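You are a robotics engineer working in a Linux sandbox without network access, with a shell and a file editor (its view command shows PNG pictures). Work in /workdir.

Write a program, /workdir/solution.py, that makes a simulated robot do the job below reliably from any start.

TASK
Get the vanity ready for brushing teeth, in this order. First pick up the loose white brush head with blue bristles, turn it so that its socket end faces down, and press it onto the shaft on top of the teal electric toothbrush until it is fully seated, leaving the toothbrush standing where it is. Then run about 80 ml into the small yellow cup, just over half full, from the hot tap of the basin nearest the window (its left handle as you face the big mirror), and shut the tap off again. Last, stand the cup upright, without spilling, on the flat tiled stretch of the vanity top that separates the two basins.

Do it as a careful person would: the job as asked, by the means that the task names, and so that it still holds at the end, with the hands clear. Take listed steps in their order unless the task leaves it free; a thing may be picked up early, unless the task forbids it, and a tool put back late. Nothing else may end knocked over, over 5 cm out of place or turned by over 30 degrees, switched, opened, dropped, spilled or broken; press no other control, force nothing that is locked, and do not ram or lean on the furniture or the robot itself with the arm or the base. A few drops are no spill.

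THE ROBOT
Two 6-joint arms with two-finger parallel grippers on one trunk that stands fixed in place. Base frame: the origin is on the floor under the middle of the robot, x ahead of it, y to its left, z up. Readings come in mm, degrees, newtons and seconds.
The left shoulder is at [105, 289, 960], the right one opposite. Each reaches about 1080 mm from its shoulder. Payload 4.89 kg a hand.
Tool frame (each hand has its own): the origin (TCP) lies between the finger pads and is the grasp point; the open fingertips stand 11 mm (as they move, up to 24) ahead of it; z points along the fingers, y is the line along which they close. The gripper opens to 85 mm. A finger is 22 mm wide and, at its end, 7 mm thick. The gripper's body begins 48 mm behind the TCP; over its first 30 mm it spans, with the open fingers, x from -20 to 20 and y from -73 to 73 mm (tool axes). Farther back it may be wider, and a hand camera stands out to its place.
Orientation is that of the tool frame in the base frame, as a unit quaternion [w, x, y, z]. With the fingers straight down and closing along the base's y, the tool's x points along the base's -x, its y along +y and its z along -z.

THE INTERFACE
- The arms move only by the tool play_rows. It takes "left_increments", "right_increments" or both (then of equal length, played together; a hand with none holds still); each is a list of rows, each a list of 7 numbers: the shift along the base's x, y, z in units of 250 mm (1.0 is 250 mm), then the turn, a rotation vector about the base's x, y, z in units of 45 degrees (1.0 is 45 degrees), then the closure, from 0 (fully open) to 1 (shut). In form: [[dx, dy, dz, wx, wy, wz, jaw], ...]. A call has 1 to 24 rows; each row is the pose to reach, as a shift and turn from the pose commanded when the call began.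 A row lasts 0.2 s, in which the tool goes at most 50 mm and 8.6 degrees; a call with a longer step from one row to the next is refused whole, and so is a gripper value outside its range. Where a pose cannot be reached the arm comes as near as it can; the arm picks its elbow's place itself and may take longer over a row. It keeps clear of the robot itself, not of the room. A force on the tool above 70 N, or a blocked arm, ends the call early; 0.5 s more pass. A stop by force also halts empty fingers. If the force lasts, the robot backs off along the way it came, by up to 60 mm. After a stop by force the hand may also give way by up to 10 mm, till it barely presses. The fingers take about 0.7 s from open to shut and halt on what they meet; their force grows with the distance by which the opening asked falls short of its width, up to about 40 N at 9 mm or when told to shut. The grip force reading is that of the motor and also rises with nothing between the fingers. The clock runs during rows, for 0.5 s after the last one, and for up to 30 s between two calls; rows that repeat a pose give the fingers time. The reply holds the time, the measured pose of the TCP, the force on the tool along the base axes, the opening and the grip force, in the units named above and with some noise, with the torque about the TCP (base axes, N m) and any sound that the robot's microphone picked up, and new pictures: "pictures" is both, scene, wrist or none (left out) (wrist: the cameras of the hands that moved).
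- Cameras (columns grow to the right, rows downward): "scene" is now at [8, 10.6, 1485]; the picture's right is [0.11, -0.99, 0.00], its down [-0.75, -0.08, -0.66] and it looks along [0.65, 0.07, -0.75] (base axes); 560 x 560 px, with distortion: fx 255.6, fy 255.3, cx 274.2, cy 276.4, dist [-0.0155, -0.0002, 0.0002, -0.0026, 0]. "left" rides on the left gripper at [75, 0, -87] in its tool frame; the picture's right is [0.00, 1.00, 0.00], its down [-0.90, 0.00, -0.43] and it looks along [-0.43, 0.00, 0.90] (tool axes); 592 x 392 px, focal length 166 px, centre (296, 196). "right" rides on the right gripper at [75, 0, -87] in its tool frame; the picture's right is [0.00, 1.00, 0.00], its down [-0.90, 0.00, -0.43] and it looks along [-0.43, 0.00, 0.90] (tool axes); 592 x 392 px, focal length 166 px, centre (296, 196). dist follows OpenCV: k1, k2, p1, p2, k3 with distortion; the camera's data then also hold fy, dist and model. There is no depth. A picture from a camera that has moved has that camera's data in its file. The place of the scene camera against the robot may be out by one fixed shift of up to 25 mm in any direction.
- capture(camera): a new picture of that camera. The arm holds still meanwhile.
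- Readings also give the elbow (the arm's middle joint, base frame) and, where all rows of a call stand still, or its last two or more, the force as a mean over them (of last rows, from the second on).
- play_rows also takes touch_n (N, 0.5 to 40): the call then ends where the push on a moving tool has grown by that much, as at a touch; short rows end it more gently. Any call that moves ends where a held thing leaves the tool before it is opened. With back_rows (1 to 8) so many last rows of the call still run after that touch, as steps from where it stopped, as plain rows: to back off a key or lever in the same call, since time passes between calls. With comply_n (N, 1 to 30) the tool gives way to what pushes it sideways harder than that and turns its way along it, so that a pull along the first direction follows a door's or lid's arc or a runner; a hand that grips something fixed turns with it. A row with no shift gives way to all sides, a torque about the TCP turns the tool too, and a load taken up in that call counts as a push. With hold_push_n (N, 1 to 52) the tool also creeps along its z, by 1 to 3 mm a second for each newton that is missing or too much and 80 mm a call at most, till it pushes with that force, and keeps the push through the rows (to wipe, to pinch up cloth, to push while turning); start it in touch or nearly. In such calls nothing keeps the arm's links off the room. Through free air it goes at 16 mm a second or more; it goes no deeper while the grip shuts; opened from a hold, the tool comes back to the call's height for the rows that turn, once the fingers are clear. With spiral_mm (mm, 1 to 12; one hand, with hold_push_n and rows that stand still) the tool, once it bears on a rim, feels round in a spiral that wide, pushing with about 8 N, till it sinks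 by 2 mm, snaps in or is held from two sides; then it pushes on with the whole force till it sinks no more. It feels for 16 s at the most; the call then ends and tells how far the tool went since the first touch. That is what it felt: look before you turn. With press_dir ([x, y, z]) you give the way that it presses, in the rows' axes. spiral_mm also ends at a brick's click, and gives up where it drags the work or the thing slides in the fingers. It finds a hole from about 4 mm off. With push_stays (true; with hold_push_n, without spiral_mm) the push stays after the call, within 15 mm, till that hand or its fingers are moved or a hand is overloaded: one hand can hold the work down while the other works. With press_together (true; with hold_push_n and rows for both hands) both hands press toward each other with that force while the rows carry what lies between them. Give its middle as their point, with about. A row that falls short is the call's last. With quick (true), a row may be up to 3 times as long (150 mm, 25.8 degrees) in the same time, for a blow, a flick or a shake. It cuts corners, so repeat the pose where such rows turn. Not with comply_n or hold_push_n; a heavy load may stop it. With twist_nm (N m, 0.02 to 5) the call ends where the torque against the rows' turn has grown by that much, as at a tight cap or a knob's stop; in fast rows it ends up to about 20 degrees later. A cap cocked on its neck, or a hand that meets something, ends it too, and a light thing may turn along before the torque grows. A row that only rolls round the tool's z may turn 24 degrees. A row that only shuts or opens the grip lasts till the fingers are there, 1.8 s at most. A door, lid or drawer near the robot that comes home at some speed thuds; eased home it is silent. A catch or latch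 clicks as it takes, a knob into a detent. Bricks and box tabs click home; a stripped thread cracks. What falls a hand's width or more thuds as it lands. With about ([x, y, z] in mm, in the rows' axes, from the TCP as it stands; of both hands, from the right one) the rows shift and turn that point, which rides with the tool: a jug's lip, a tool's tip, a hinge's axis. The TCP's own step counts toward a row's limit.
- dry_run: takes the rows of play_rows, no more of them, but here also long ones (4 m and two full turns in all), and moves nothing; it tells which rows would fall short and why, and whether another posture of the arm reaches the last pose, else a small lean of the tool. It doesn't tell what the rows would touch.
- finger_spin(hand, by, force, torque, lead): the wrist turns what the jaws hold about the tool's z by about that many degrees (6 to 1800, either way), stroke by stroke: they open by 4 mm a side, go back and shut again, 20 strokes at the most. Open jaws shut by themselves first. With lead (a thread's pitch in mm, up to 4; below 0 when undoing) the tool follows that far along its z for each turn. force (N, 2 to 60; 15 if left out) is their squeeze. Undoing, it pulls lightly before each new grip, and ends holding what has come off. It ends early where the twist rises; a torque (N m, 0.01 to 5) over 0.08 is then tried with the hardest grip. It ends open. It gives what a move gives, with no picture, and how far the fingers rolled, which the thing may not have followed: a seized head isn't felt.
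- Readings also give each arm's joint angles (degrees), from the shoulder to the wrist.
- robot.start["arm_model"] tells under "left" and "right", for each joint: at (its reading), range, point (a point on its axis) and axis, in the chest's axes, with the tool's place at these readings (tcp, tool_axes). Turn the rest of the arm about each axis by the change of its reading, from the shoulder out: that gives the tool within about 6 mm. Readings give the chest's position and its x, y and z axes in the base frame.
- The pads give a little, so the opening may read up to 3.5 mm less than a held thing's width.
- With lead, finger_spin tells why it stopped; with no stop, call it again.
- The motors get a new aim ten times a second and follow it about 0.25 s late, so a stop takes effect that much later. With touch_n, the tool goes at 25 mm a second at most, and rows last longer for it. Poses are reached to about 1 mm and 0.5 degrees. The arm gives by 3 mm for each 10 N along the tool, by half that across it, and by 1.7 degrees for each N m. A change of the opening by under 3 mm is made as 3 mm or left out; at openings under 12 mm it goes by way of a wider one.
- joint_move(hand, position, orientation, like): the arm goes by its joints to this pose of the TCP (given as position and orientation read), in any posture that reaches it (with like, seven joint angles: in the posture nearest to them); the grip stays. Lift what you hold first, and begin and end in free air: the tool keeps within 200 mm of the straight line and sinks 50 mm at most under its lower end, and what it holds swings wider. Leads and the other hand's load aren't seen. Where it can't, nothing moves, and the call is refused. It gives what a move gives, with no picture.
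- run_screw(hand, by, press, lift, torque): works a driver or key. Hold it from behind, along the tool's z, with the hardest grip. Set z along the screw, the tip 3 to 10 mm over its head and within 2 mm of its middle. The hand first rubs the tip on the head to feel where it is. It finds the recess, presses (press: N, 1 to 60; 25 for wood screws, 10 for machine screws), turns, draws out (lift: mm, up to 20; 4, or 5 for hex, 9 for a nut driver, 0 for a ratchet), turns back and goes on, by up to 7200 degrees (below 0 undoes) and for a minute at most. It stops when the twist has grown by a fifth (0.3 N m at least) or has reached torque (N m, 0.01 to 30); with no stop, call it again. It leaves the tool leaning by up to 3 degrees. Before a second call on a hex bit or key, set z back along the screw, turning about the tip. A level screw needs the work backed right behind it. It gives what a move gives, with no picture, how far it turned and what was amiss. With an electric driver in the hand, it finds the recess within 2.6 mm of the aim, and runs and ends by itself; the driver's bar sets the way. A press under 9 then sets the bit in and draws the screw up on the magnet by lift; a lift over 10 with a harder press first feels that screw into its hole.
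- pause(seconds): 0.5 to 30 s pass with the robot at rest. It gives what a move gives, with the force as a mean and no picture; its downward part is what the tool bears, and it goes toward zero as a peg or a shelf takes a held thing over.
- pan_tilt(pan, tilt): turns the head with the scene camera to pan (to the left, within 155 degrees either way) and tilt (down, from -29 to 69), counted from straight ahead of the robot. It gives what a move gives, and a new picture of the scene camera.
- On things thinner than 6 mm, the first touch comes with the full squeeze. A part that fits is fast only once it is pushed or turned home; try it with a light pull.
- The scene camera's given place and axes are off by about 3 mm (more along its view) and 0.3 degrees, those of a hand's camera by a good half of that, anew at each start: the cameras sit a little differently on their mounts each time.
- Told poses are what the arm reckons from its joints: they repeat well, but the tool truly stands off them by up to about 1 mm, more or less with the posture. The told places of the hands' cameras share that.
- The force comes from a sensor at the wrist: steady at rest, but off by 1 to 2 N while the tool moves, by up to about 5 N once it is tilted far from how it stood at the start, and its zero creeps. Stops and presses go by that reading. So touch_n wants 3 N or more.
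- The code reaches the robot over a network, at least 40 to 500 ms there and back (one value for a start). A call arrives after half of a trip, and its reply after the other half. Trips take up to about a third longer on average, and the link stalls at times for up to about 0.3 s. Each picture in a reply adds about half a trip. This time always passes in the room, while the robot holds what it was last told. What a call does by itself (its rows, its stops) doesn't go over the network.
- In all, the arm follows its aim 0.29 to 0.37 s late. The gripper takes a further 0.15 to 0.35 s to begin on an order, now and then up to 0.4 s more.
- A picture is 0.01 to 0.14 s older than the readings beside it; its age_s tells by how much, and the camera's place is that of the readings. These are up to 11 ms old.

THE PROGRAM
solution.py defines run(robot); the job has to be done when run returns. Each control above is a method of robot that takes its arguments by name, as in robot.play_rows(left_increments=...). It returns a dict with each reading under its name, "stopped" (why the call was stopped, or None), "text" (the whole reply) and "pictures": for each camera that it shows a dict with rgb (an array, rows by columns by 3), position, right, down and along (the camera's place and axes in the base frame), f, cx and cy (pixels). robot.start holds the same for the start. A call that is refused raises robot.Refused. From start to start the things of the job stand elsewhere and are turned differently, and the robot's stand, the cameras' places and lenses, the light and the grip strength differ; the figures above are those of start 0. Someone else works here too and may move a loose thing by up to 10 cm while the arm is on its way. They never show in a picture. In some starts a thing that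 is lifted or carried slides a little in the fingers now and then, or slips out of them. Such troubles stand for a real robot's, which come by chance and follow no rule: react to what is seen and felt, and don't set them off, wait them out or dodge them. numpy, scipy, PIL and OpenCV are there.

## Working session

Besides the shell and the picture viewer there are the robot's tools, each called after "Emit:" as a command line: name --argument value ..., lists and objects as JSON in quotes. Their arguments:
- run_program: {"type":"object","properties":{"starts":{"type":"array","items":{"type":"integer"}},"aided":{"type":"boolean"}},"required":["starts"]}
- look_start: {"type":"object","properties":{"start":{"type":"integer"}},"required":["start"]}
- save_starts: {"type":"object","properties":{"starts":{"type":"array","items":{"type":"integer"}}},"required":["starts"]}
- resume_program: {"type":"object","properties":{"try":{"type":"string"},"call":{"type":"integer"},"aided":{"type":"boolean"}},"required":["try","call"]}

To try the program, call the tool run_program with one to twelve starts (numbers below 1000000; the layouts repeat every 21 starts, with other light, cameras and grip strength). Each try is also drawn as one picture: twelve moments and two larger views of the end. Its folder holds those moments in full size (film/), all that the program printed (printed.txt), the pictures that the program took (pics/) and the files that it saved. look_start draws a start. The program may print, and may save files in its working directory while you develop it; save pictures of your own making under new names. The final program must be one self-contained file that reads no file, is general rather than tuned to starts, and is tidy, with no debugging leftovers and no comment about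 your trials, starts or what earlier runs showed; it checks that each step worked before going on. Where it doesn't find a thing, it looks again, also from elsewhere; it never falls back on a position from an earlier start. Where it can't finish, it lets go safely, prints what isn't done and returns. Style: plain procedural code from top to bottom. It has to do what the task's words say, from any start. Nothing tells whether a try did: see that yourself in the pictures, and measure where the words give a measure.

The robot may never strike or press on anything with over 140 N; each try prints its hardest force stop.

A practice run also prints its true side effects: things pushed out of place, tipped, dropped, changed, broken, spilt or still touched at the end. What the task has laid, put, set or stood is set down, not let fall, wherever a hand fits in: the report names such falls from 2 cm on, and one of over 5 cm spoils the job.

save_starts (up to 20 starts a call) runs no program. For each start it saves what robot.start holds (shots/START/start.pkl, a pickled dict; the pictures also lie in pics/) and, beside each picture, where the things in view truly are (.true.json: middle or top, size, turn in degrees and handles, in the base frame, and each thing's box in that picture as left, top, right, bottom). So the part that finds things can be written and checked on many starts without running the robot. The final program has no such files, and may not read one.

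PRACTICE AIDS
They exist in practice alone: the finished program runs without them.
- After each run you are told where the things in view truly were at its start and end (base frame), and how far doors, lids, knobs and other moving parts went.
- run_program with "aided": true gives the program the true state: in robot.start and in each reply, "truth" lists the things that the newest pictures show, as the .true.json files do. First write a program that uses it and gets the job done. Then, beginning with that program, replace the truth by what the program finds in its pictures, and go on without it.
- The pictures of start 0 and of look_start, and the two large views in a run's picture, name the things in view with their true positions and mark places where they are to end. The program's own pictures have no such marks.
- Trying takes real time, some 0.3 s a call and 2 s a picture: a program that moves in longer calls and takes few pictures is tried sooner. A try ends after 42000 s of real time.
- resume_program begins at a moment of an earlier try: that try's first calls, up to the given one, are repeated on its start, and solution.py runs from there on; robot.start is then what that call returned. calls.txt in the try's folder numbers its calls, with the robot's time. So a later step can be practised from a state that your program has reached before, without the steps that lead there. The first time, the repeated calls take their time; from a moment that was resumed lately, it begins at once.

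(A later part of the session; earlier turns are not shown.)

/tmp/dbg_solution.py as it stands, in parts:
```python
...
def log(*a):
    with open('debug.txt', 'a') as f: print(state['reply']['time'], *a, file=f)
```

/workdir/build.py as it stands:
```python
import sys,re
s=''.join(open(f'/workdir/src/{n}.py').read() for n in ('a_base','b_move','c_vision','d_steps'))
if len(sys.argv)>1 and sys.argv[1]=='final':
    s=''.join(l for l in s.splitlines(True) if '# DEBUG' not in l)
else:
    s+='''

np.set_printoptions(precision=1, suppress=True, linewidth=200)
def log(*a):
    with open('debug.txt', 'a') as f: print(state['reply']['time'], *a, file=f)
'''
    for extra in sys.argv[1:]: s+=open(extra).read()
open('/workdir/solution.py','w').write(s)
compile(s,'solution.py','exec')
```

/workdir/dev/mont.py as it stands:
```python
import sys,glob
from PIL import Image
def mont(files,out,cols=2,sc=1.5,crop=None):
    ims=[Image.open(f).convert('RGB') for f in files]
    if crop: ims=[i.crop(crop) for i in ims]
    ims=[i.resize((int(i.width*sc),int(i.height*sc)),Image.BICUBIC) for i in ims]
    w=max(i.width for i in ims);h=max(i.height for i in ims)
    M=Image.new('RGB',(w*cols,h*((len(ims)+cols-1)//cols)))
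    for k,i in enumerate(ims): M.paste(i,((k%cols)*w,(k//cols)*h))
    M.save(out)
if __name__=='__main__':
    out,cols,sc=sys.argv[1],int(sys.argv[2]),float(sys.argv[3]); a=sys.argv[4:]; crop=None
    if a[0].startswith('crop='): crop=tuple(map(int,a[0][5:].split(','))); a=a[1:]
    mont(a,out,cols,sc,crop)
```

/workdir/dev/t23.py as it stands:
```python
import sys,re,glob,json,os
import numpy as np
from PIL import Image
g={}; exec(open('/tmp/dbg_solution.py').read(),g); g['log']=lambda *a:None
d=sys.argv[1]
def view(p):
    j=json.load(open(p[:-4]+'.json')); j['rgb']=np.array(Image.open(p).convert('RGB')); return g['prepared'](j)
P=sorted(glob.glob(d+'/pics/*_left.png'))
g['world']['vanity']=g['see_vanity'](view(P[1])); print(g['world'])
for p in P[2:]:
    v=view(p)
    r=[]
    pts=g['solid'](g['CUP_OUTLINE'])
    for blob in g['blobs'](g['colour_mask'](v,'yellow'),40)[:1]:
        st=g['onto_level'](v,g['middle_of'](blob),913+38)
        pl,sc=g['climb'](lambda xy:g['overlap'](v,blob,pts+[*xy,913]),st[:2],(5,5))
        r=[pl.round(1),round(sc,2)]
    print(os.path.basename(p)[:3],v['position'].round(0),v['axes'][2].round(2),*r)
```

```bash
cd /workdir && grep -c "log(" solution.py; grep -n "debug" solution.py; awk 'length>120' solution.py | wc -l; for s in 202 205; do python dev/t23.py runs/033_start$s | awk '$NF>0.9 {printf "%s:%s,%s ", $1, $(NF-2), $(NF-1)}' | cut -c1-420; echo; done
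```

```text
1
0
{'vanity'::521.9,,0. 008:[795.1,97.8] 010:[794.3,98.1] 015:[793.8,98.1] 017:[794.6,98.1] 025:97.,] 029:-0.,-1. 031:-0.,-1. 053:103.,] 074:[794.4,98.3] 077:[794.5,100.5] 079:[794.2,97.3] 082:[794.5,98.9] 113:[795.2,100.3] 115:[823.6,51.2] 121:[821.3,49.5] 124:[822.9,51.8] 126:[823.6,49.4] 128:[822.2,48.7] 132:52.,] 134:[823.5,51.9] 165:[842.3,280.7] 167:[840.9,276.9] 179:[841.1,276.3] 182:[841.3,280.5] 184:[841.6,280.

008:[825.7,52.6] 010:[827.,54.] 015:[824.8,52.7] 040:[824.3,55.8] 064:[827.,53.7] 066:[827.6,55.6] 069:[827.9,53.6] 071:[826.5,52.3] 090:[825.6,55.6] 093:[809.8,111.7] 099:146.,] 101:[800.5,145.2] 103:[799.2,147.7] 106:[800.2,148.7] 109:[798.5,148.7] 111:[798.5,149.5] 144:[887.9,281.9] 147:[891.3,279.5] 158:280.,] 162:[889.1,280.6] 164:[888.4,281.3] 176:[861.,133.4] 
```

Emit:
run_program --starts '[212,213,214,215,216,217,218,219,220,221,222,223]'

```text
start 212: the program ran to its end; ended at 251 s after 133 calls; force stops 0; side effects: none; picture: runs/034_start212/film.png
truly, at the start (base frame, mm): electric toothbrush middle [855.0, 16.0, 996.0], turned 143.0 degrees; rinse cup middle [815.0, 278.0, 948.0], turned -57.0 degrees; vanity top top [720.0, -10.0, 913.0], turned 0.0 degrees; grey cleaning cloth middle [529.0, 387.0, 926.0], its own corners [[425.0, 303.0, 867.0], [670.0, 339.0, 933.0], [667.0, 418.0, 895.0], [413.0, 464.0, 874.0]], 36% lying open; measuring tub lid middle [524.0, -888.0, 1118.0], turned -60.0 degrees; worn toothbrush head middle [615.0, 237.0, 920.0], turned 90.0 degrees
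truly, at the end (base frame, mm): electric toothbrush middle [855.0, 15.0, 996.0], turned 142.0 degrees; rinse cup middle [865.0, 183.0, 948.0], turned -71.0 degrees; vanity top top [720.0, -10.0, 913.0], turned 0.0 degrees; worn toothbrush head middle [854.0, 13.0, 1098.0], turned -38.0 degrees; orange cleaning cloth middle [627.0, -51.0, 945.0], its own corners [[594.0, -184.0, 916.0], [742.0, -61.0, 916.0], [684.0, 39.0, 916.0], [494.0, 0.0, 916.0]], 57% lying open; electric toothbrush start button middle [865.0, 28.0, 1013.0], slid to -0.0 (shut 0.0, open 2.0); grey cleaning cloth middle [529.0, 387.0, 926.0], its own corners [[425.0, 303.0, 867.0], [670.0, 339.0, 933.0], [667.0, 418.0, 895.0], [413.0, 464.0, 874.0]], 36% lying open
truly, parts that move: window side cold tap turns from 0 (shut) to 80 (open) degrees: 0 at the start, 0 to 0 on the way, 0 at the end; window side drain stopper slides from 0 (shut) to 8 (open) mm: 0 at the start, 0 to 0 on the way, 0 at the end; window side top vanity drawer slides from 0 (shut) to 350 (open) mm: 0 at the start, 0 to 0 on the way, 0 at the end; dish soap bottle lid turns from 0 (shut) to 150 (open) degrees: -0 at the start, -0 to -0 on the way, -0 at the end; electric toothbrush start button slides from 0 (shut) to 2 (open) mm: -0 at the start, -0 to -0 on the way, -0 at the end; window side drain lift rod slides from 0 (shut) to 24 (open) mm: -0 at the start, -0 to -0 on the way, -0 at the end; window side hot tap turns from 0 (shut) to 80 (open) degrees: 0 at the start, 0 to 10 on the way, 0 at the end
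The cup holds about 82 ml.
Done.

start 213: the program ran to its end; ended at 261 s after 130 calls; force stops 0; side effects: none; picture: runs/034_start213/film.png
truly, at the start (base frame, mm): electric toothbrush middle [487.0, 211.0, 996.0], turned 137.0 degrees; rinse cup middle [715.0, 83.0, 948.0], turned -10.0 degrees; vanity top top [720.0, -60.0, 913.0], turned 0.0 degrees; grey cleaning cloth middle [529.0, 337.0, 926.0], its own corners [[425.0, 253.0, 867.0], [670.0, 289.0, 933.0], [667.0, 368.0, 895.0], [413.0, 414.0, 874.0]], 36% lying open; orange cleaning cloth middle [627.0, -101.0, 945.0], its own corners [[594.0, -234.0, 916.0], [742.0, -111.0, 916.0], [684.0, -11.0, 916.0], [494.0, -50.0, 916.0]], 57% lying open
truly, at the end (base frame, mm): electric toothbrush middle [488.0, 211.0, 996.0], turned 137.0 degrees; rinse cup middle [865.0, 136.0, 948.0], turned 29.0 degrees; vanity top top [720.0, -60.0, 913.0], turned 0.0 degrees; worn toothbrush head middle [486.0, 209.0, 1098.0], turned -43.0 degrees; dish soap bottle lid middle [733.0, -312.0, 1107.0], turned to -0.0 degrees (shut 0.0, open 150.0); orange cleaning cloth middle [627.0, -101.0, 945.0], its own corners [[594.0, -234.0, 916.0], [742.0, -111.0, 916.0], [684.0, -11.0, 916.0], [494.0, -50.0, 916.0]], 57% lying open; grey cleaning cloth middle [529.0, 337.0, 926.0], its own corners [[425.0, 253.0, 867.0], [670.0, 289.0, 933.0], [667.0, 368.0, 895.0], [413.0, 414.0, 874.0]], 36% lying open; dish soap bottle middle [734.0, -312.0, 1008.0], turned -62.0 degrees
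truly, parts that move: dish soap bottle lid turns from 0 (shut) to 150 (open) degrees: -0 at the start, -0 to -0 on the way, -0 at the end; window side cold tap turns from 0 (shut) to 80 (open) degrees: 0 at the start, 0 to 0 on the way, 0 at the end; window side hot tap turns from 0 (shut) to 80 (open) degrees: 0 at the start, 0 to 9.8 on the way, 0 at the end; electric toothbrush start button slides from 0 (shut) to 2 (open) mm: -0 at the start, -0 to -0 on the way, -0 at the end; window side drain stopper slides from 0 (shut) to 8 (open) mm: 0 at the start, 0 to 0 on the way, 0 at the end; window side top vanity drawer slides from 0 (shut) to 350 (open) mm: 0 at the start, 0 to 0 on the way, 0 at the end; window side drain lift rod slides from 0 (shut) to 24 (open) mm: -0 at the start, -0 to -0 on the way, -0 at the end
The cup holds about 83 ml.
Done.

start 214: the program ran to its end; ended at 242 s after 156 calls; force stops 0; side effects: none; picture: runs/034_start214/film.png
truly, at the start (base frame, mm): electric toothbrush middle [700.0, 89.0, 996.0], turned 64.0 degrees; rinse cup middle [716.0, 189.0, 948.0], turned -4.0 degrees; vanity top top [720.0, -10.0, 913.0], turned 0.0 degrees; grey cleaning cloth middle [529.0, 387.0, 926.0], its own corners [[425.0, 303.0, 867.0], [670.0, 339.0, 933.0], [667.0, 418.0, 895.0], [413.0, 464.0, 874.0]], 36% lying open; dish soap bottle lid middle [702.0, -262.0, 1107.0], turned to -0.0 degrees (shut 0.0, open 150.0); dish soap bottle middle [703.0, -262.0, 1008.0], turned -62.0 degrees; window side safety outlet test button middle [700.0, 941.0, 1129.0], slid to -0.0 (shut 0.0, open 2.0); measuring tub lid middle [524.0, -888.0, 1118.0], turned -60.0 degrees; window side safety outlet reset button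 middle [700.0, 941.0, 1113.0], slid to -0.0 (shut 0.0, open 2.0); window side drain stopper middle [685.0, 565.0, 801.0], slid to 0.0 (shut 0.0, open 8.0); worn toothbrush head middle [615.0, 237.0, 920.0], turned 90.0 degrees; window side cold tap middle [888.0, 474.0, 959.0], turned to 0.0 degrees (shut 0.0, open 80.0)
truly, at the end (base frame, mm): electric toothbrush middle [700.0, 88.0, 996.0], turned 65.0 degrees; rinse cup middle [867.0, 186.0, 948.0], turned -17.0 degrees; vanity top top [720.0, -10.0, 913.0], turned 0.0 degrees; worn toothbrush head middle [699.0, 86.0, 1098.0], turned -34.0 degrees; electric toothbrush start button middle [714.0, 82.0, 1013.0], slid to -0.0 (shut 0.0, open 2.0); dish soap bottle lid middle [702.0, -262.0, 1107.0], turned to -0.0 degrees (shut 0.0, open 150.0); orange cleaning cloth middle [627.0, -51.0, 945.0], its own corners [[594.0, -184.0, 916.0], [742.0, -61.0, 916.0], [684.0, 39.0, 916.0], [494.0, 0.0, 916.0]], 57% lying open; grey cleaning cloth middle [529.0, 387.0, 926.0], its own corners [[425.0, 303.0, 867.0], [670.0, 339.0, 933.0], [667.0, 418.0, 895.0], [413.0, 464.0, 874.0]], 36% lying open; dish soap bottle middle [703.0, -262.0, 1008.0], turned -62.0 degrees
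truly, parts that move: dish soap bottle lid turns from 0 (shut) to 150 (open) degrees: -0 at the start, -0 to -0 on the way, -0 at the end; window side safety outlet test button slides from 0 (shut) to 2 (open) mm: -0 at the start, -0 to -0 on the way, -0 at the end; window side safety outlet reset button slides from 0 (shut) to 2 (open) mm: -0 at the start, -0 to -0 on the way, -0 at the end; window side drain stopper slides from 0 (shut) to 8 (open) mm: 0 at the start, 0 to 0 on the way, 0 at the end; window side cold tap turns from 0 (shut) to 80 (open) degrees: 0 at the start, 0 to 0 on the way, 0 at the end; window side top vanity drawer slides from 0 (shut) to 350 (open) mm: 0 at the start, 0 to 0 on the way, 0 at the end; window side drain lift rod slides from 0 (shut) to 24 (open) mm: -0 at the start, -0 to -0 on the way, -0 at the end; window side hot tap turns from 0 (shut) to 80 (open) degrees: 0 at the start, 0 to 9.8 on the way, 0 at the end
Trouble: the cup is no longer where it was
The cup holds about 79 ml.
Done.

start 215: the program ran to its end; ended at 372 s after 184 calls; force stops 0; side effects: none; picture: runs/034_start215/film.png
truly, at the start (base frame, mm): electric toothbrush middle [705.0, 148.0, 996.0], turned -37.0 degrees; rinse cup middle [795.0, 55.0, 948.0], turned 163.0 degrees; vanity top top [720.0, -60.0, 913.0], turned 0.0 degrees; orange cleaning cloth middle [627.0, -101.0, 945.0], its own corners [[594.0, -234.0, 916.0], [742.0, -111.0, 916.0], [684.0, -11.0, 916.0], [494.0, -50.0, 916.0]], 57% lying open; grey cleaning cloth middle [529.0, 337.0, 926.0], its own corners [[425.0, 253.0, 867.0], [670.0, 289.0, 933.0], [667.0, 368.0, 895.0], [413.0, 414.0, 874.0]], 36% lying open
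truly, at the end (base frame, mm): electric toothbrush middle [705.0, 148.0, 996.0], turned -37.0 degrees; rinse cup middle [865.0, 142.0, 948.0], turned -176.0 degrees; vanity top top [720.0, -60.0, 913.0], turned 0.0 degrees; worn toothbrush head middle [704.0, 147.0, 1098.0], turned -39.0 degrees; orange cleaning cloth middle [627.0, -101.0, 945.0], its own corners [[594.0, -234.0, 916.0], [742.0, -111.0, 916.0], [684.0, -11.0, 916.0], [494.0, -50.0, 916.0]], 57% lying open; grey cleaning cloth middle [529.0, 337.0, 926.0], its own corners [[425.0, 253.0, 867.0], [670.0, 289.0, 933.0], [667.0, 368.0, 895.0], [413.0, 414.0, 874.0]], 36% lying open; dish soap bottle lid middle [810.0, -312.0, 1107.0], turned to -0.0 degrees (shut 0.0, open 150.0)
truly, parts that move: dish soap bottle lid turns from 0 (shut) to 150 (open) degrees: -0 at the start, -0 to -0 on the way, -0 at the end; window side cold tap turns from 0 (shut) to 80 (open) degrees: 0 at the start, 0 to 0 on the way, 0 at the end; window side hot tap turns from 0 (shut) to 80 (open) degrees: 0 at the start, 0 to 8.3 on the way, 0 at the end; electric toothbrush start button slides from 0 (shut) to 2 (open) mm: -0 at the start, -0 to -0 on the way, -0 at the end; window side drain stopper slides from 0 (shut) to 8 (open) mm: 0 at the start, 0 to 0 on the way, 0 at the end; window side top vanity drawer slides from 0 (shut) to 350 (open) mm: 0 at the start, 0 to 0 on the way, 0 at the end; window side drain lift rod slides from 0 (shut) to 24 (open) mm: -0 at the start, -0 to -0 on the way, -0 at the end
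Trouble: stopped in row 5 (left hand): the held thing left the tool; the commanded pose is now the measured one
Trouble: the cup is no longer where it was
The cup holds about 81 ml.
Done.

start 216: the program ran to its end; ended at 111 s after 73 calls; force stops 0; side effects: none; picture: runs/034_start216/film.png
truly, at the start (base frame, mm): electric toothbrush middle [539.0, 87.0, 996.0], turned 76.0 degrees; rinse cup middle [867.0, 164.0, 948.0], turned 39.0 degrees; vanity top top [720.0, -10.0, 913.0], turned 0.0 degrees; orange cleaning cloth middle [627.0, -51.0, 945.0], its own corners [[594.0, -184.0, 916.0], [742.0, -61.0, 916.0], [684.0, 39.0, 916.0], [494.0, 0.0, 916.0]], 57% lying open; grey cleaning cloth middle [529.0, 387.0, 926.0], its own corners [[425.0, 303.0, 867.0], [670.0, 339.0, 933.0], [667.0, 418.0, 895.0], [413.0, 464.0, 874.0]], 36% lying open; worn toothbrush head middle [615.0, 237.0, 920.0], turned 90.0 degrees
truly, at the end (base frame, mm): electric toothbrush middle [539.0, 87.0, 996.0], turned 76.0 degrees; rinse cup middle [867.0, 164.0, 948.0], turned 39.0 degrees; vanity top top [720.0, -10.0, 913.0], turned 0.0 degrees; worn toothbrush head middle [567.0, 313.0, 920.0], turned 115.0 degrees; orange cleaning cloth middle [627.0, -51.0, 945.0], its own corners [[594.0, -184.0, 916.0], [742.0, -61.0, 916.0], [684.0, 39.0, 916.0], [494.0, 0.0, 916.0]], 57% lying open; dish soap bottle lid middle [730.0, -262.0, 1107.0], turned to -0.0 degrees (shut 0.0, open 150.0); grey cleaning cloth middle [529.0, 387.0, 926.0], its own corners [[425.0, 303.0, 867.0], [670.0, 339.0, 933.0], [667.0, 418.0, 895.0], [413.0, 464.0, 874.0]], 36% lying open; dish soap bottle middle [731.0, -262.0, 1008.0], turned -62.0 degrees
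truly, parts that move: dish soap bottle lid turns from 0 (shut) to 150 (open) degrees: -0 at the start, -0 to -0 on the way, -0 at the end; window side cold tap turns from 0 (shut) to 80 (open) degrees: 0 at the start, 0 to 0 on the way, 0 at the end; window side drain stopper slides from 0 (shut) to 8 (open) mm: 0 at the start, 0 to 0 on the way, 0 at the end; electric toothbrush start button slides from 0 (shut) to 2 (open) mm: -0 at the start, -0 to -0 on the way, -0 at the end; window side top vanity drawer slides from 0 (shut) to 350 (open) mm: 0 at the start, 0 to 0 on the way, 0 at the end
Trouble: stopped in row 5 (left hand): the held thing left the tool; the commanded pose is now the measured one
Trouble: there is no room for the hand at the head
Trouble: there is no room for the hand at the head
Trouble: there is no room for the hand at the head
Trouble: there is no room for the hand at the head
Trouble: there is no room for the hand at the head
Trouble: there is no room for the hand at the head
Trouble: there is no room for the hand at the head
Stopped: the trouble lasts
Not done: fitting the brush head, filling the cup, standing the cup between the basins.

start 217: the program ran to its end; ended at 415 s after 270 calls; force stops 0; side effects: none; picture: runs/034_start217/film.png
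truly, at the start (base frame, mm): electric toothbrush middle [599.0, 82.0, 996.0], turned 15.0 degrees; rinse cup middle [736.0, 228.0, 948.0], turned 93.0 degrees; vanity top top [720.0, -60.0, 913.0], turned 0.0 degrees; grey cleaning cloth middle [529.0, 337.0, 926.0], its own corners [[425.0, 253.0, 867.0], [670.0, 289.0, 933.0], [667.0, 368.0, 895.0], [413.0, 414.0, 874.0]], 36% lying open; worn toothbrush head middle [615.0, 187.0, 920.0], turned 90.0 degrees; orange cleaning cloth middle [627.0, -101.0, 945.0], its own corners [[594.0, -234.0, 916.0], [742.0, -111.0, 916.0], [684.0, -11.0, 916.0], [494.0, -50.0, 916.0]], 57% lying open
truly, at the end (base frame, mm): electric toothbrush middle [599.0, 83.0, 996.0], turned 15.0 degrees; rinse cup middle [864.0, 133.0, 948.0], turned 78.0 degrees; vanity top top [720.0, -60.0, 913.0], turned 0.0 degrees; worn toothbrush head middle [598.0, 80.0, 1098.0], turned -22.0 degrees; orange cleaning cloth middle [627.0, -101.0, 945.0], its own corners [[594.0, -234.0, 916.0], [742.0, -111.0, 916.0], [684.0, -11.0, 916.0], [494.0, -50.0, 916.0]], 57% lying open; grey cleaning cloth middle [529.0, 337.0, 926.0], its own corners [[425.0, 253.0, 867.0], [670.0, 289.0, 933.0], [667.0, 368.0, 895.0], [413.0, 414.0, 874.0]], 36% lying open; dish soap bottle lid middle [807.0, -312.0, 1107.0], turned to -0.0 degrees (shut 0.0, open 150.0)
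truly, parts that move: dish soap bottle lid turns from 0 (shut) to 150 (open) degrees: -0 at the start, -0 to -0 on the way, -0 at the end; window side cold tap turns from 0 (shut) to 80 (open) degrees: 0 at the start, 0 to 0 on the way, 0 at the end; window side hot tap turns from 0 (shut) to 80 (open) degrees: 0 at the start, 0 to 9.9 on the way, 0 at the end; window side drain stopper slides from 0 (shut) to 8 (open) mm: 0 at the start, 0 to 0 on the way, 0 at the end; window side top vanity drawer slides from 0 (shut) to 350 (open) mm: 0 at the start, 0 to 0 on the way, 0 at the end; electric toothbrush start button slides from 0 (shut) to 2 (open) mm: -0 at the start, -0 to -0 on the way, -0 at the end; window side drain lift rod slides from 0 (shut) to 24 (open) mm: -0 at the start, -0 to -0 on the way, -0 at the end
Trouble: stopped in row 12 (left hand): the held thing left the tool; the commanded pose is now the measured one
The cup holds about 80 ml.
Done.

start 218: the program ran to its end; ended at 237 s after 139 calls; force stops 0; side effects: none; picture: runs/034_start218/film.png
truly, at the start (base frame, mm): electric toothbrush middle [488.0, 171.0, 996.0], turned -114.0 degrees; rinse cup middle [833.0, 136.0, 948.0], turned 84.0 degrees; vanity top top [720.0, -60.0, 913.0], turned 0.0 degrees; electric toothbrush start button middle [473.0, 177.0, 1013.0], slid to -0.0 (shut 0.0, open 2.0); grey cleaning cloth middle [529.0, 337.0, 926.0], its own corners [[425.0, 253.0, 867.0], [670.0, 289.0, 933.0], [667.0, 368.0, 895.0], [413.0, 414.0, 874.0]], 36% lying open; orange cleaning cloth middle [627.0, -101.0, 945.0], its own corners [[594.0, -234.0, 916.0], [742.0, -111.0, 916.0], [684.0, -11.0, 916.0], [494.0, -50.0, 916.0]], 57% lying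 open
truly, at the end (base frame, mm): electric toothbrush middle [488.0, 171.0, 996.0], turned -114.0 degrees; rinse cup middle [865.0, 138.0, 948.0], turned 85.0 degrees; vanity top top [720.0, -60.0, 913.0], turned 0.0 degrees; worn toothbrush head middle [486.0, 170.0, 1098.0], turned -60.0 degrees; orange cleaning cloth middle [627.0, -101.0, 945.0], its own corners [[594.0, -234.0, 916.0], [742.0, -111.0, 916.0], [684.0, -11.0, 916.0], [494.0, -50.0, 916.0]], 57% lying open; grey cleaning cloth middle [529.0, 337.0, 926.0], its own corners [[425.0, 253.0, 867.0], [670.0, 289.0, 933.0], [667.0, 368.0, 895.0], [413.0, 414.0, 874.0]], 36% lying open; dish soap bottle lid middle [777.0, -344.0, 1107.0], turned to -0.0 degrees (shut 0.0, open 150.0)
truly, parts that move: electric toothbrush start button slides from 0 (shut) to 2 (open) mm: -0 at the start, -0 to -0 on the way, -0 at the end; dish soap bottle lid turns from 0 (shut) to 150 (open) degrees: -0 at the start, -0 to -0 on the way, -0 at the end; window side cold tap turns from 0 (shut) to 80 (open) degrees: 0 at the start, 0 to 0 on the way, 0 at the end; window side hot tap turns from 0 (shut) to 80 (open) degrees: 0 at the start, 0 to 8.4 on the way, 0 at the end; window side drain stopper slides from 0 (shut) to 8 (open) mm: 0 at the start, 0 to 0 on the way, 0 at the end; window side top vanity drawer slides from 0 (shut) to 350 (open) mm: 0 at the start, 0 to 0 on the way, 0 at the end; window side drain lift rod slides from 0 (shut) to 24 (open) mm: -0 at the start, -0 to -0 on the way, -0 at the end
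The cup holds about 83 ml.
Done.

start 219: the program ran to its end; ended at 269 s after 142 calls; force stops 0; side effects: none; picture: runs/034_start219/film.png
truly, at the start (base frame, mm): electric toothbrush middle [466.0, 81.0, 996.0], turned -48.0 degrees; rinse cup middle [761.0, 260.0, 948.0], turned -127.0 degrees; vanity top top [670.0, -10.0, 913.0], turned 0.0 degrees; grey cleaning cloth middle [479.0, 387.0, 926.0], its own corners [[375.0, 303.0, 867.0], [620.0, 339.0, 933.0], [617.0, 418.0, 895.0], [363.0, 464.0, 874.0]], 36% lying open; orange cleaning cloth middle [577.0, -51.0, 945.0], its own corners [[544.0, -184.0, 916.0], [692.0, -61.0, 916.0], [634.0, 39.0, 916.0], [444.0, 0.0, 916.0]], 57% lying open; worn toothbrush head middle [565.0, 237.0, 920.0], turned 90.0 degrees
truly, at the end (base frame, mm): electric toothbrush middle [466.0, 81.0, 996.0], turned -47.0 degrees; rinse cup middle [811.0, 187.0, 948.0], turned -148.0 degrees; vanity top top [670.0, -10.0, 913.0], turned 0.0 degrees; worn toothbrush head middle [464.0, 79.0, 1098.0], turned -38.0 degrees; orange cleaning cloth middle [577.0, -51.0, 945.0], its own corners [[544.0, -184.0, 916.0], [692.0, -61.0, 916.0], [634.0, 39.0, 916.0], [444.0, 0.0, 916.0]], 57% lying open; grey cleaning cloth middle [479.0, 387.0, 926.0], its own corners [[375.0, 303.0, 867.0], [620.0, 339.0, 933.0], [617.0, 418.0, 895.0], [363.0, 464.0, 874.0]], 36% lying open; dish soap bottle lid middle [751.0, -262.0, 1107.0], turned to -0.0 degrees (shut 0.0, open 150.0)
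truly, parts that move: dish soap bottle lid turns from 0 (shut) to 150 (open) degrees: -0 at the start, -0 to -0 on the way, -0 at the end; window side cold tap turns from 0 (shut) to 80 (open) degrees: 0 at the start, 0 to 0 on the way, 0 at the end; window side drain stopper slides from 0 (shut) to 8 (open) mm: 0 at the start, 0 to 0 on the way, 0 at the end; window side top vanity drawer slides from 0 (shut) to 350 (open) mm: 0 at the start, 0 to 0 on the way, 0 at the end; electric toothbrush start button slides from 0 (shut) to 2 (open) mm: -0 at the start, -0 to -0 on the way, -0 at the end; window side drain lift rod slides from 0 (shut) to 24 (open) mm: -0 at the start, -0 to -0 on the way, -0 at the end; window side hot tap turns from 0 (shut) to 80 (open) degrees: 0 at the start, 0 to 9.9 on the way, 0 at the end
The cup holds about 82 ml.
Done.

start 220: the program ran to its end; ended at 276 s after 156 calls; force stops 0; side effects: none; picture: runs/034_start220/film.png
truly, at the start (base frame, mm): electric toothbrush middle [795.0, -83.0, 996.0], turned -115.0 degrees; rinse cup middle [725.0, 119.0, 948.0], turned 66.0 degrees; vanity top top [720.0, -60.0, 913.0], turned 0.0 degrees; grey cleaning cloth middle [529.0, 337.0, 926.0], its own corners [[425.0, 253.0, 867.0], [670.0, 289.0, 933.0], [667.0, 368.0, 895.0], [413.0, 414.0, 874.0]], 36% lying open; worn toothbrush head middle [615.0, 187.0, 920.0], turned 90.0 degrees; measuring tub lid middle [524.0, -938.0, 1118.0], turned -60.0 degrees
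truly, at the end (base frame, mm): electric toothbrush middle [794.0, -84.0, 996.0], turned -115.0 degrees; rinse cup middle [866.0, 139.0, 948.0], turned 54.0 degrees; vanity top top [720.0, -60.0, 913.0], turned 0.0 degrees; worn toothbrush head middle [793.0, -86.0, 1098.0], turned -42.0 degrees; electric toothbrush start button middle [780.0, -77.0, 1013.0], slid to -0.0 (shut 0.0, open 2.0); orange cleaning cloth middle [627.0, -101.0, 945.0], its own corners [[594.0, -234.0, 916.0], [742.0, -111.0, 916.0], [684.0, -11.0, 916.0], [494.0, -50.0, 916.0]], 57% lying open; grey cleaning cloth middle [529.0, 337.0, 926.0], its own corners [[425.0, 253.0, 867.0], [670.0, 289.0, 933.0], [667.0, 368.0, 895.0], [413.0, 414.0, 874.0]], 36% lying open
truly, parts that move: window side cold tap turns from 0 (shut) to 80 (open) degrees: 0 at the start, 0 to 0 on the way, 0 at the end; window side hot tap turns from 0 (shut) to 80 (open) degrees: 0 at the start, 0 to 8.3 on the way, 0 at the end; electric toothbrush start button slides from 0 (shut) to 2 (open) mm: -0 at the start, -0 to -0 on the way, -0 at the end; window side drain stopper slides from 0 (shut) to 8 (open) mm: 0 at the start, 0 to 0 on the way, 0 at the end; window side top vanity drawer slides from 0 (shut) to 350 (open) mm: 0 at the start, 0 to 0 on the way, 0 at the end; dish soap bottle lid turns from 0 (shut) to 150 (open) degrees: -0 at the start, -0 to -0 on the way, -0 at the end; window side drain lift rod slides from 0 (shut) to 24 (open) mm: -0 at the start, -0 to -0 on the way, -0 at the end
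The cup holds about 82 ml.
Done.

start 221: the program ran to its end; ended at 256 s after 163 calls; force stops 0; side effects: none; picture: runs/034_start221/film.png
truly, at the start (base frame, mm): electric toothbrush middle [511.0, 123.0, 996.0], turned -160.0 degrees; rinse cup middle [793.0, 149.0, 948.0], turned -76.0 degrees; vanity top top [670.0, -60.0, 913.0], turned 0.0 degrees; electric toothbrush start button middle [506.0, 138.0, 1013.0], slid to -0.0 (shut 0.0, open 2.0); grey cleaning cloth middle [479.0, 337.0, 926.0], its own corners [[375.0, 253.0, 867.0], [620.0, 289.0, 933.0], [617.0, 368.0, 895.0], [363.0, 414.0, 874.0]], 36% lying open; orange cleaning cloth middle [577.0, -101.0, 945.0], its own corners [[544.0, -234.0, 916.0], [692.0, -111.0, 916.0], [634.0, -11.0, 916.0], [444.0, -50.0, 916.0]], 57% lying open; worn toothbrush head middle [565.0, 187.0, 920.0], turned 90.0 degrees
truly, at the end (base frame, mm): electric toothbrush middle [511.0, 123.0, 996.0], turned -160.0 degrees; rinse cup middle [815.0, 137.0, 948.0], turned -84.0 degrees; vanity top top [670.0, -60.0, 913.0], turned 0.0 degrees; worn toothbrush head middle [510.0, 121.0, 1098.0], turned -27.0 degrees; orange cleaning cloth middle [577.0, -101.0, 945.0], its own corners [[544.0, -234.0, 916.0], [692.0, -111.0, 916.0], [634.0, -11.0, 916.0], [444.0, -50.0, 916.0]], 57% lying open; grey cleaning cloth middle [479.0, 337.0, 926.0], its own corners [[375.0, 253.0, 867.0], [620.0, 289.0, 933.0], [617.0, 368.0, 895.0], [363.0, 414.0, 874.0]], 36% lying open; dish soap bottle lid middle [762.0, -312.0, 1107.0], turned to -0.0 degrees (shut 0.0, open 150.0)
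truly, parts that move: electric toothbrush start button slides from 0 (shut) to 2 (open) mm: -0 at the start, -0 to -0 on the way, -0 at the end; dish soap bottle lid turns from 0 (shut) to 150 (open) degrees: -0 at the start, -0 to -0 on the way, -0 at the end; window side cold tap turns from 0 (shut) to 80 (open) degrees: 0 at the start, 0 to 0 on the way, 0 at the end; window side hot tap turns from 0 (shut) to 80 (open) degrees: 0 at the start, 0 to 10.5 on the way, 0 at the end; window side drain stopper slides from 0 (shut) to 8 (open) mm: 0 at the start, 0 to 0 on the way, 0 at the end; window side top vanity drawer slides from 0 (shut) to 350 (open) mm: 0 at the start, 0 to 0 on the way, 0 at the end; window side drain lift rod slides from 0 (shut) to 24 (open) mm: -0 at the start, -0 to -0 on the way, -0 at the end
The cup holds about 81 ml.
Done.

start 222: the program ran to its end; ended at 235 s after 133 calls; force stops 0; side effects: none; picture: runs/034_start222/film.png
truly, at the start (base frame, mm): electric toothbrush middle [550.0, 135.0, 996.0], turned -66.0 degrees; rinse cup middle [838.0, 160.0, 948.0], turned 115.0 degrees; vanity top top [720.0, 40.0, 913.0], turned 0.0 degrees; orange cleaning cloth middle [627.0, -1.0, 945.0], its own corners [[594.0, -134.0, 916.0], [742.0, -11.0, 916.0], [684.0, 89.0, 916.0], [494.0, 50.0, 916.0]], 57% lying open; grey cleaning cloth middle [529.0, 437.0, 926.0], its own corners [[425.0, 353.0, 867.0], [670.0, 389.0, 933.0], [667.0, 468.0, 895.0], [413.0, 514.0, 874.0]], 36% lying open; worn toothbrush head middle [615.0, 287.0, 920.0], turned 90.0 degrees
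truly, at the end (base frame, mm): electric toothbrush middle [550.0, 135.0, 996.0], turned -66.0 degrees; rinse cup middle [865.0, 236.0, 948.0], turned 100.0 degrees; vanity top top [720.0, 40.0, 913.0], turned 0.0 degrees; worn toothbrush head middle [548.0, 133.0, 1098.0], turned -38.0 degrees; orange cleaning cloth middle [627.0, -1.0, 945.0], its own corners [[594.0, -134.0, 916.0], [742.0, -11.0, 916.0], [684.0, 89.0, 916.0], [494.0, 50.0, 916.0]], 57% lying open; grey cleaning cloth middle [529.0, 437.0, 926.0], its own corners [[425.0, 353.0, 867.0], [670.0, 389.0, 933.0], [667.0, 468.0, 895.0], [413.0, 514.0, 874.0]], 36% lying open
truly, parts that move: window side cold tap turns from 0 (shut) to 80 (open) degrees: 0 at the start, 0 to 0 on the way, 0 at the end; window side drain stopper slides from 0 (shut) to 8 (open) mm: 0 at the start, 0 to 0 on the way, 0 at the end; electric toothbrush start button slides from 0 (shut) to 2 (open) mm: -0 at the start, -0 to -0 on the way, -0 at the end; window side top vanity drawer slides from 0 (shut) to 350 (open) mm: 0 at the start, 0 to 0 on the way, 0 at the end; dish soap bottle lid turns from 0 (shut) to 150 (open) degrees: -0 at the start, -0 to -0 on the way, -0 at the end; window side drain lift rod slides from 0 (shut) to 24 (open) mm: -0 at the start, -0 to -0 on the way, -0 at the end; window side hot tap turns from 0 (shut) to 80 (open) degrees: 0 at the start, 0 to 10.7 on the way, 0 at the end
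The cup holds about 83 ml.
Done.

start 223: the program ran to its end; ended at 290 s after 147 calls; force stops 0; side effects: none; picture: runs/034_start223/film.png
truly, at the start (base frame, mm): electric toothbrush middle [569.0, 87.0, 996.0], turned -109.0 degrees; rinse cup middle [797.0, 99.0, 948.0], turned 0.0 degrees; vanity top top [670.0, -60.0, 913.0], turned 0.0 degrees; orange cleaning cloth middle [577.0, -101.0, 945.0], its own corners [[544.0, -234.0, 916.0], [692.0, -111.0, 916.0], [634.0, -11.0, 916.0], [444.0, -50.0, 916.0]], 57% lying open; grey cleaning cloth middle [479.0, 337.0, 926.0], its own corners [[375.0, 253.0, 867.0], [620.0, 289.0, 933.0], [617.0, 368.0, 895.0], [363.0, 414.0, 874.0]], 36% lying open; worn toothbrush head middle [565.0, 187.0, 920.0], turned 90.0 degrees
truly, at the end (base frame, mm): electric toothbrush middle [569.0, 87.0, 996.0], turned -109.0 degrees; rinse cup middle [815.0, 135.0, 948.0], turned 15.0 degrees; vanity top top [670.0, -60.0, 913.0], turned 0.0 degrees; worn toothbrush head middle [567.0, 85.0, 1098.0], turned -40.0 degrees; orange cleaning cloth middle [577.0, -101.0, 945.0], its own corners [[544.0, -234.0, 916.0], [692.0, -111.0, 916.0], [634.0, -11.0, 916.0], [444.0, -50.0, 916.0]], 57% lying open; grey cleaning cloth middle [479.0, 337.0, 926.0], its own corners [[375.0, 253.0, 867.0], [620.0, 289.0, 933.0], [617.0, 368.0, 895.0], [363.0, 414.0, 874.0]], 36% lying open; dish soap bottle lid middle [755.0, -312.0, 1107.0], turned to -0.0 degrees (shut 0.0, open 150.0)
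truly, parts that move: dish soap bottle lid turns from 0 (shut) to 150 (open) degrees: -0 at the start, -0 to -0 on the way, -0 at the end; window side cold tap turns from 0 (shut) to 80 (open) degrees: 0 at the start, 0 to 0 on the way, 0 at the end; window side hot tap turns from 0 (shut) to 80 (open) degrees: 0 at the start, 0 to 8.5 on the way, 0 at the end; electric toothbrush start button slides from 0 (shut) to 2 (open) mm: -0 at the start, -0 to -0 on the way, -0 at the end; window side drain stopper slides from 0 (shut) to 8 (open) mm: 0 at the start, 0 to 0 on the way, 0 at the end; window side top vanity drawer slides from 0 (shut) to 350 (open) mm: 0 at the start, 0 to 0 on the way, 0 at the end; window side drain lift rod slides from 0 (shut) to 24 (open) mm: -0 at the start, -0 to -0 on the way, -0 at the end
Trouble: the cup is no longer where it was
The cup holds about 81 ml.
Done.
```

```bash
cd /workdir && ls runs/034_start216/pics/*.png | xargs -n1 basename | tr '\n' ' '; L=($(ls runs/034_start216/pics/*_left.png)); python dev/mont.py /tmp/a.png 2 2 crop=150,0,450,260 ${L[6]} ${L[7]} ${L[8]} ${L[9]}; sed -n 14,34p runs/034_start216/calls.txt | tr '\n' ';'
```

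```text
000_left.png 000_right.png 000_scene.png 005_left.png 007_left.png 010_left.png 011_right.png 015_left.png 018_left.png 021_left.png 031_right.png 040_left.png 048_left.png 055_left.png 062_left.png 070_left.png 077_left.png 085_left.png 14 20.7 s play_rows;15 20.8 s capture;16 22.7 s play_rows;17 22.8 s capture;18 25.1 s play_rows;19 28.1 s play_rows;20 29.1 s play_rows;21 31.8 s play_rows;22 33.8 s play_rows;23 35.4 s play_rows;24 38.1 s play_rows;25 38.3 s capture;26 40.5 s play_rows;27 42.6 s play_rows;28 44.2 s play_rows;29 46.2 s play_rows;30 49.1 s play_rows;31 50.9 s play_rows;32 51.1 s capture;33 53.5 s play_rows;34 55.2 s play_rows;
```

View /tmp/a.png

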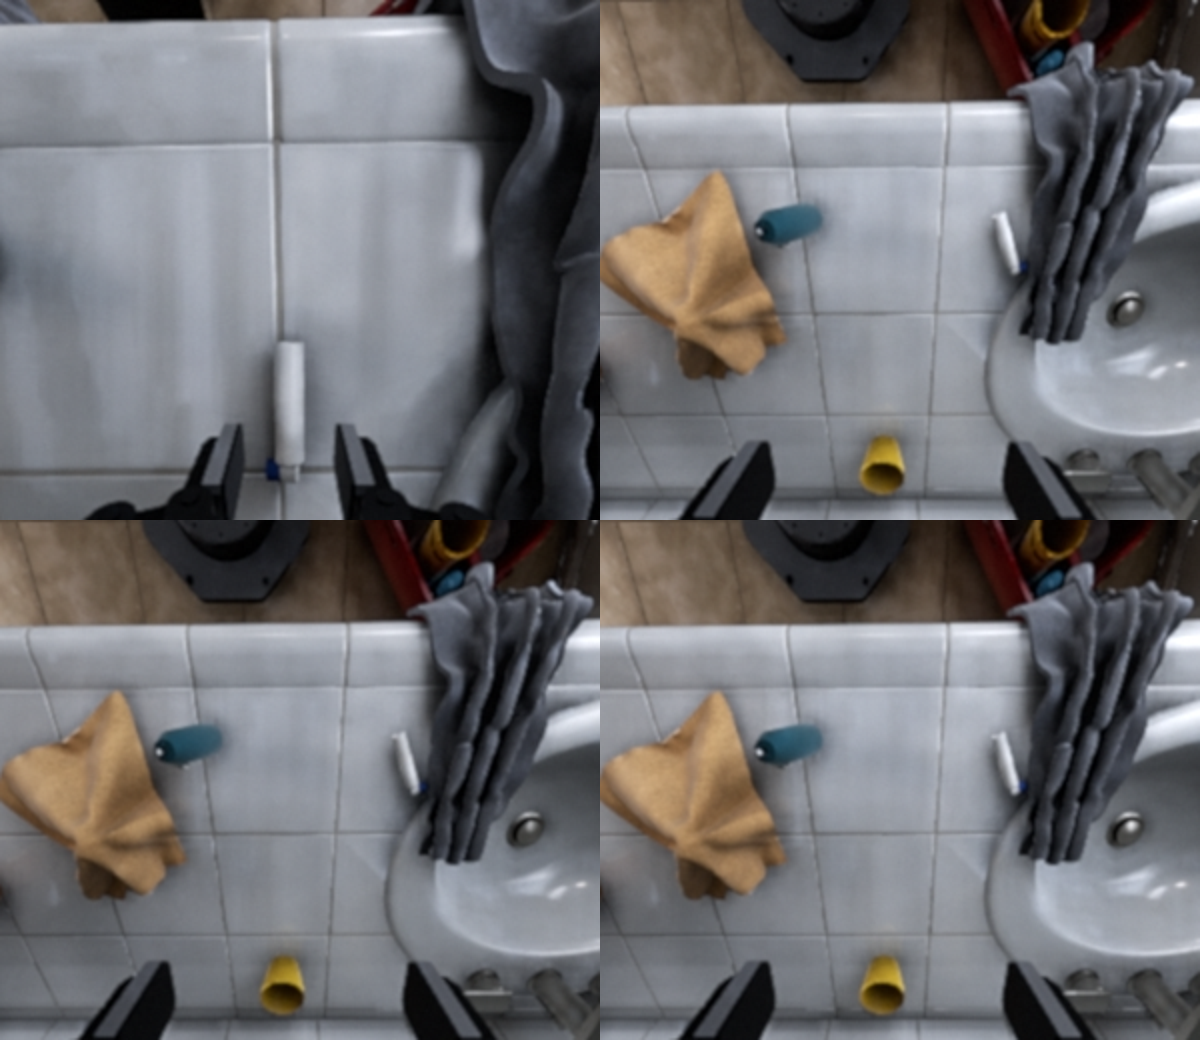

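View /workdir/runs/034_start217/film.png

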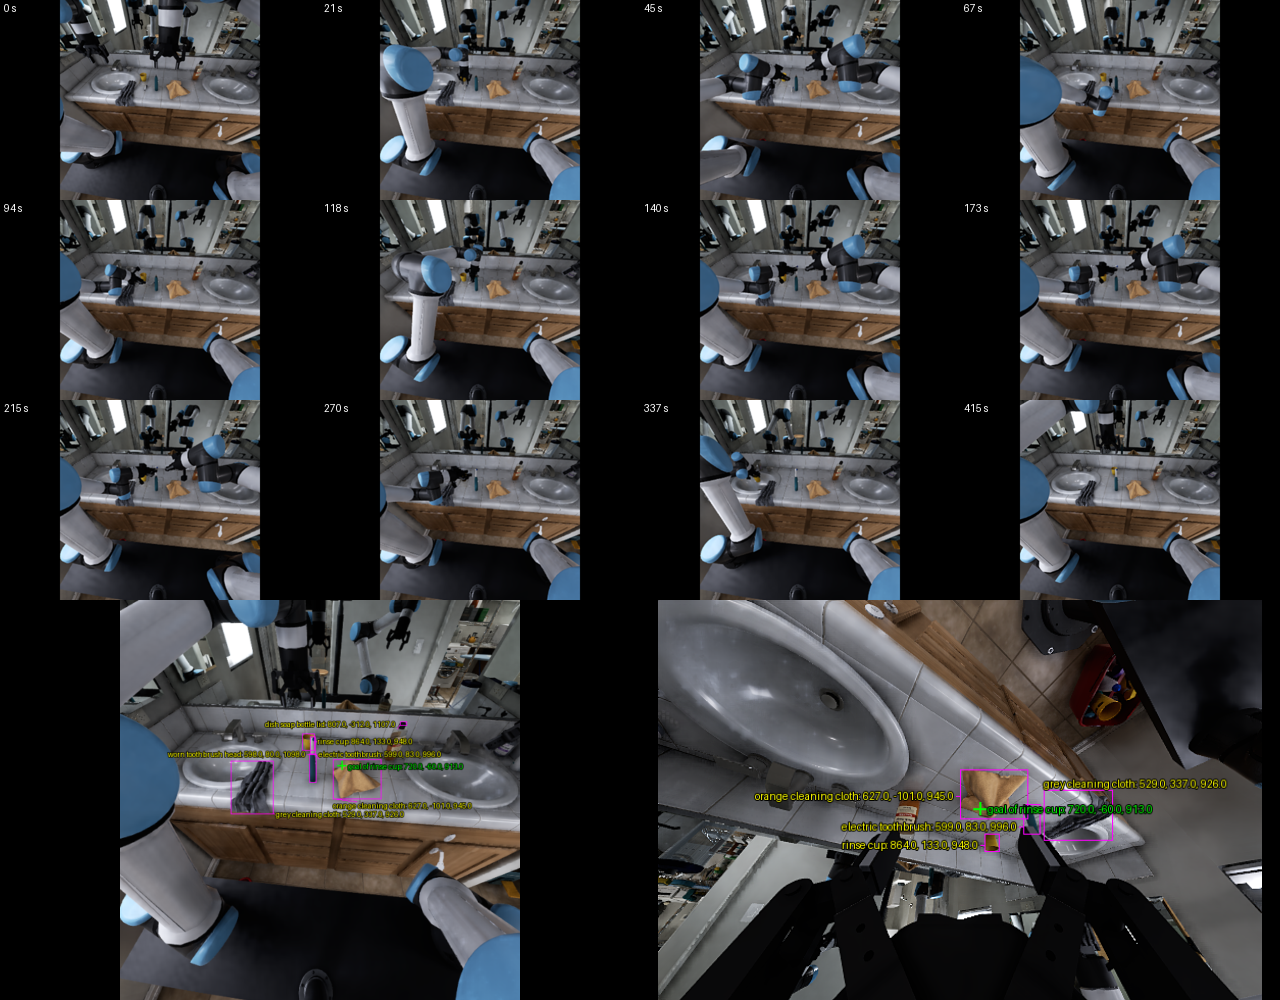

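```bash
cd /workdir && for s in 215 217; do ls runs/034_start$s/pics/*.png | xargs -n1 basename | sed 's/.png//; s/_left/l/; s/_right/R/' | tr '\n' ' '; echo; done; cat dev/x_hdrop.py; sed -n 1,60p dev/m1.py
```

```text
000l 000R 000_scene 005l 008l 010l 011R 015l 019l 021l 038l 042l 044l 061l 065l 067l 079R 082R 084R 088l 107R 110l 113l 115l 118l 121l 133l 136l 138l 144l 147l 149l 151l 155l 157l 165l 177l 181l 188l 190l 201l 204l 207l 212l 219l 
000l 000R 000_scene 005l 007l 010l 011R 015l 018l 021l 031R 041l 046l 048l 070l 074l 076l 086R 089R 091R 094l 219R 223l 225l 227l 229l 232l 243l 246l 248l 255l 267l 270l 273l 280l 282l 293l 296l 298l 304l 310l 

def true_of(name):
    for t in state["reply"].get("truth") or []:
        if name in t["name"]:
            return {k: v for k, v in t.items() if k not in ("box", "name", "size")}

_look = look
def look(hand="left"):
    r = state["robot"].capture(camera=hand)
    state["truth"] = r.get("truth")
    view = prepared(r["pictures"][hand])
    view["position"] -= state[hand]["camera_aside"] * measured(hand)[1][:, 1]
    if "vanity" in world:
        found = {"brush": see_brush(view), "cup": see_standing_cup(view)}
        view["found"] = {name: place for name, place in found.items() if place is not None}
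        world.update(view["found"])
    for t in state["truth"] or []:
        if WATCH in t["name"]:
            log("TRUE", {k: v for k, v in t.items() if k not in ("box", "name", "size", "boxes")})
    return view

WATCH = "toothbrush head"
def run(robot):
    begin(robot)
    survey_vanity()
    for place, heading in DROPS:
        try:
            t0 = clock()
            def again():
                if holds("head") and state["hold"] not in FITTING_HOLDS: rest_head()
                if not holds("head"): pick_head()
            persist(again, 3)
            print("in hand after", round(clock() - t0), state["hold"])
            lie = np.r_[place, heading]
            opts = [head_grasp(lie, state["hold"])]
            pose = shifted(opts[0], 30 * UP)
            if clearance("left", [pose], 20.0, state["load"]) < 0:
                print("cannot drop at", place, heading, clearance("left", [pose], 20.0, state["load"])); continue
            travel("left", pose)
            set_fingers(40.0); wait(1)
            log("DROPPED", place, heading); print("dropped", place, heading)
            holds("head"); draw_clear()
        except Trouble as e:
            print(place, "FAILED", e); return
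    persist(fit_head)
import sys; sys.path.insert(0,'/workdir/dev')
from mock import *
from solution import *
import solution as S
play=S.play
def clutter(T):
    c=np.array(T['orange cleaning cloth']['centre']); return np.array([[c[0]+x,c[1]+y,12,TOP+45] for x in range(-110,111,16) for y in range(-110,95,16) if abs(x)+abs(y)<130]+[[730,c[1]-211,40,TOP+210]],float)
def prepare(s):
    T=setup(s); g=T['grey cleaning cloth']['centre']; d=np.array([g[0]-529,g[1]-337])
    world['vanity']=np.r_[np.array([714,517])+d,0.]
    world['brush']=np.r_[T['electric toothbrush']['centre'][:2],TOP]; world['cup']=pose_at([*T['rinse cup']['centre'][:2],TOP+70])
    if 'orange cleaning cloth' in T: world['clutter']=clutter(T)
    move('right',right_rest()); move('left',vanity_pose(*STRETCH_LOOKS[0]))
    return d
def tr(tag,hand,goal,op=None):
    L.clear(); t=time.process_time()
    try: travel(hand,goal,op)
    except Trouble as e: print('  FAIL',tag,e,end=''); move(hand,goal); return
    w=[l for l in L if 'way' in l[0]]
    if w: print(' %s[%d n%d e%s z%.0f %.1fs]'%(tag,w[0][1],w[0][2],w[0][4],w[0][5],time.process_time()-t),end='')
if __name__=='__main__':
  for s in range(21):
    d=prepare(s); print(s,end=':')
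    lie=np.array([580+d[0],190+d[1],0.])
    hold=roomiest(FITTING_HOLDS+OTHER_HOLDS,lambda h: room_at_head(lie,h),4.0); print(hold,L[-1][1],end='')
    g=head_grasp(lie,hold); tr('head','left',shifted(g,100*UP),36.); move('left',g,opening=0.)
    axes=measured('left')[1]; socket=(np.r_[lie[:2],TOP+7]-shifted(g,UP)[:3])@axes*[1,0,1]; along=direction(lie[2])@axes
    state.update(load_name='head',load=np.array([[*(socket+t*along),9] for t in range(7,70,14)]),socket=socket,upright=90.+hold[2]); move('left',shifted(g,20*UP))
    foot=world['brush']; h,w=plan_fitting(foot); print(' fit',h,w,L[-1][1],end='')
    tr('watch','right',watch_pose(foot,w),0.); tr('show','left',holding_head(waiting_place(foot,direction(w)),h))
    move('left',holding_head(showing_place(foot,direction(w)),h)); move('left',holding_head([*foot[:2],SHAFT_TIP-16],h))
    state.update(load=None,load_name=None,head_on=True); move('left',backed_off(pose_of('left'),60),opening=45.)
    tr('rest','right',right_rest(),85.); tr('look','left',vanity_pose(*STRETCH_LOOKS[1]),85.)
    tr('tap','left',vanity_pose(FAUCET_LOOKS[0],0,20),85.); state['tap_open']=True
    cup=roomiest(upright_poses(world['cup'][:3]),room_at_cup); print(' cup',cup[3],L[-1][1],end='')
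    tr('cup','left',backed_off(cup_grasp(cup),90)); move('left',shifted(cup_grasp(cup),15*UP),opening=50.); state.update(load_name='cup',load=cup_balls(25.),slant=25.)
    tr('basin','left',vanity_pose([-16,16,940],0,25))
    for places in (PARKING_PLACES,GOAL_PLACES):
        c=roomiest([c for p in places for c in upright_poses(from_vanity([*p,TOP+70]))],lambda c:min(room_at_cup(c,25.),room_at_cup(c,35.))); print(' put',to_vanity(c[:3])[:2],c[3],L[-1][1],end='')
        tr('put','left',shifted(cup_grasp(c),15*UP))
    print()
```

```bash
cd /workdir && P=runs/034_start217/pics; python dev/mont.py /tmp/a.png 3 2.2 crop=206,60,386,300 $P/089_right.png $P/091_right.png $P/094_left.png; python build.py
```

```text
(no output)
```

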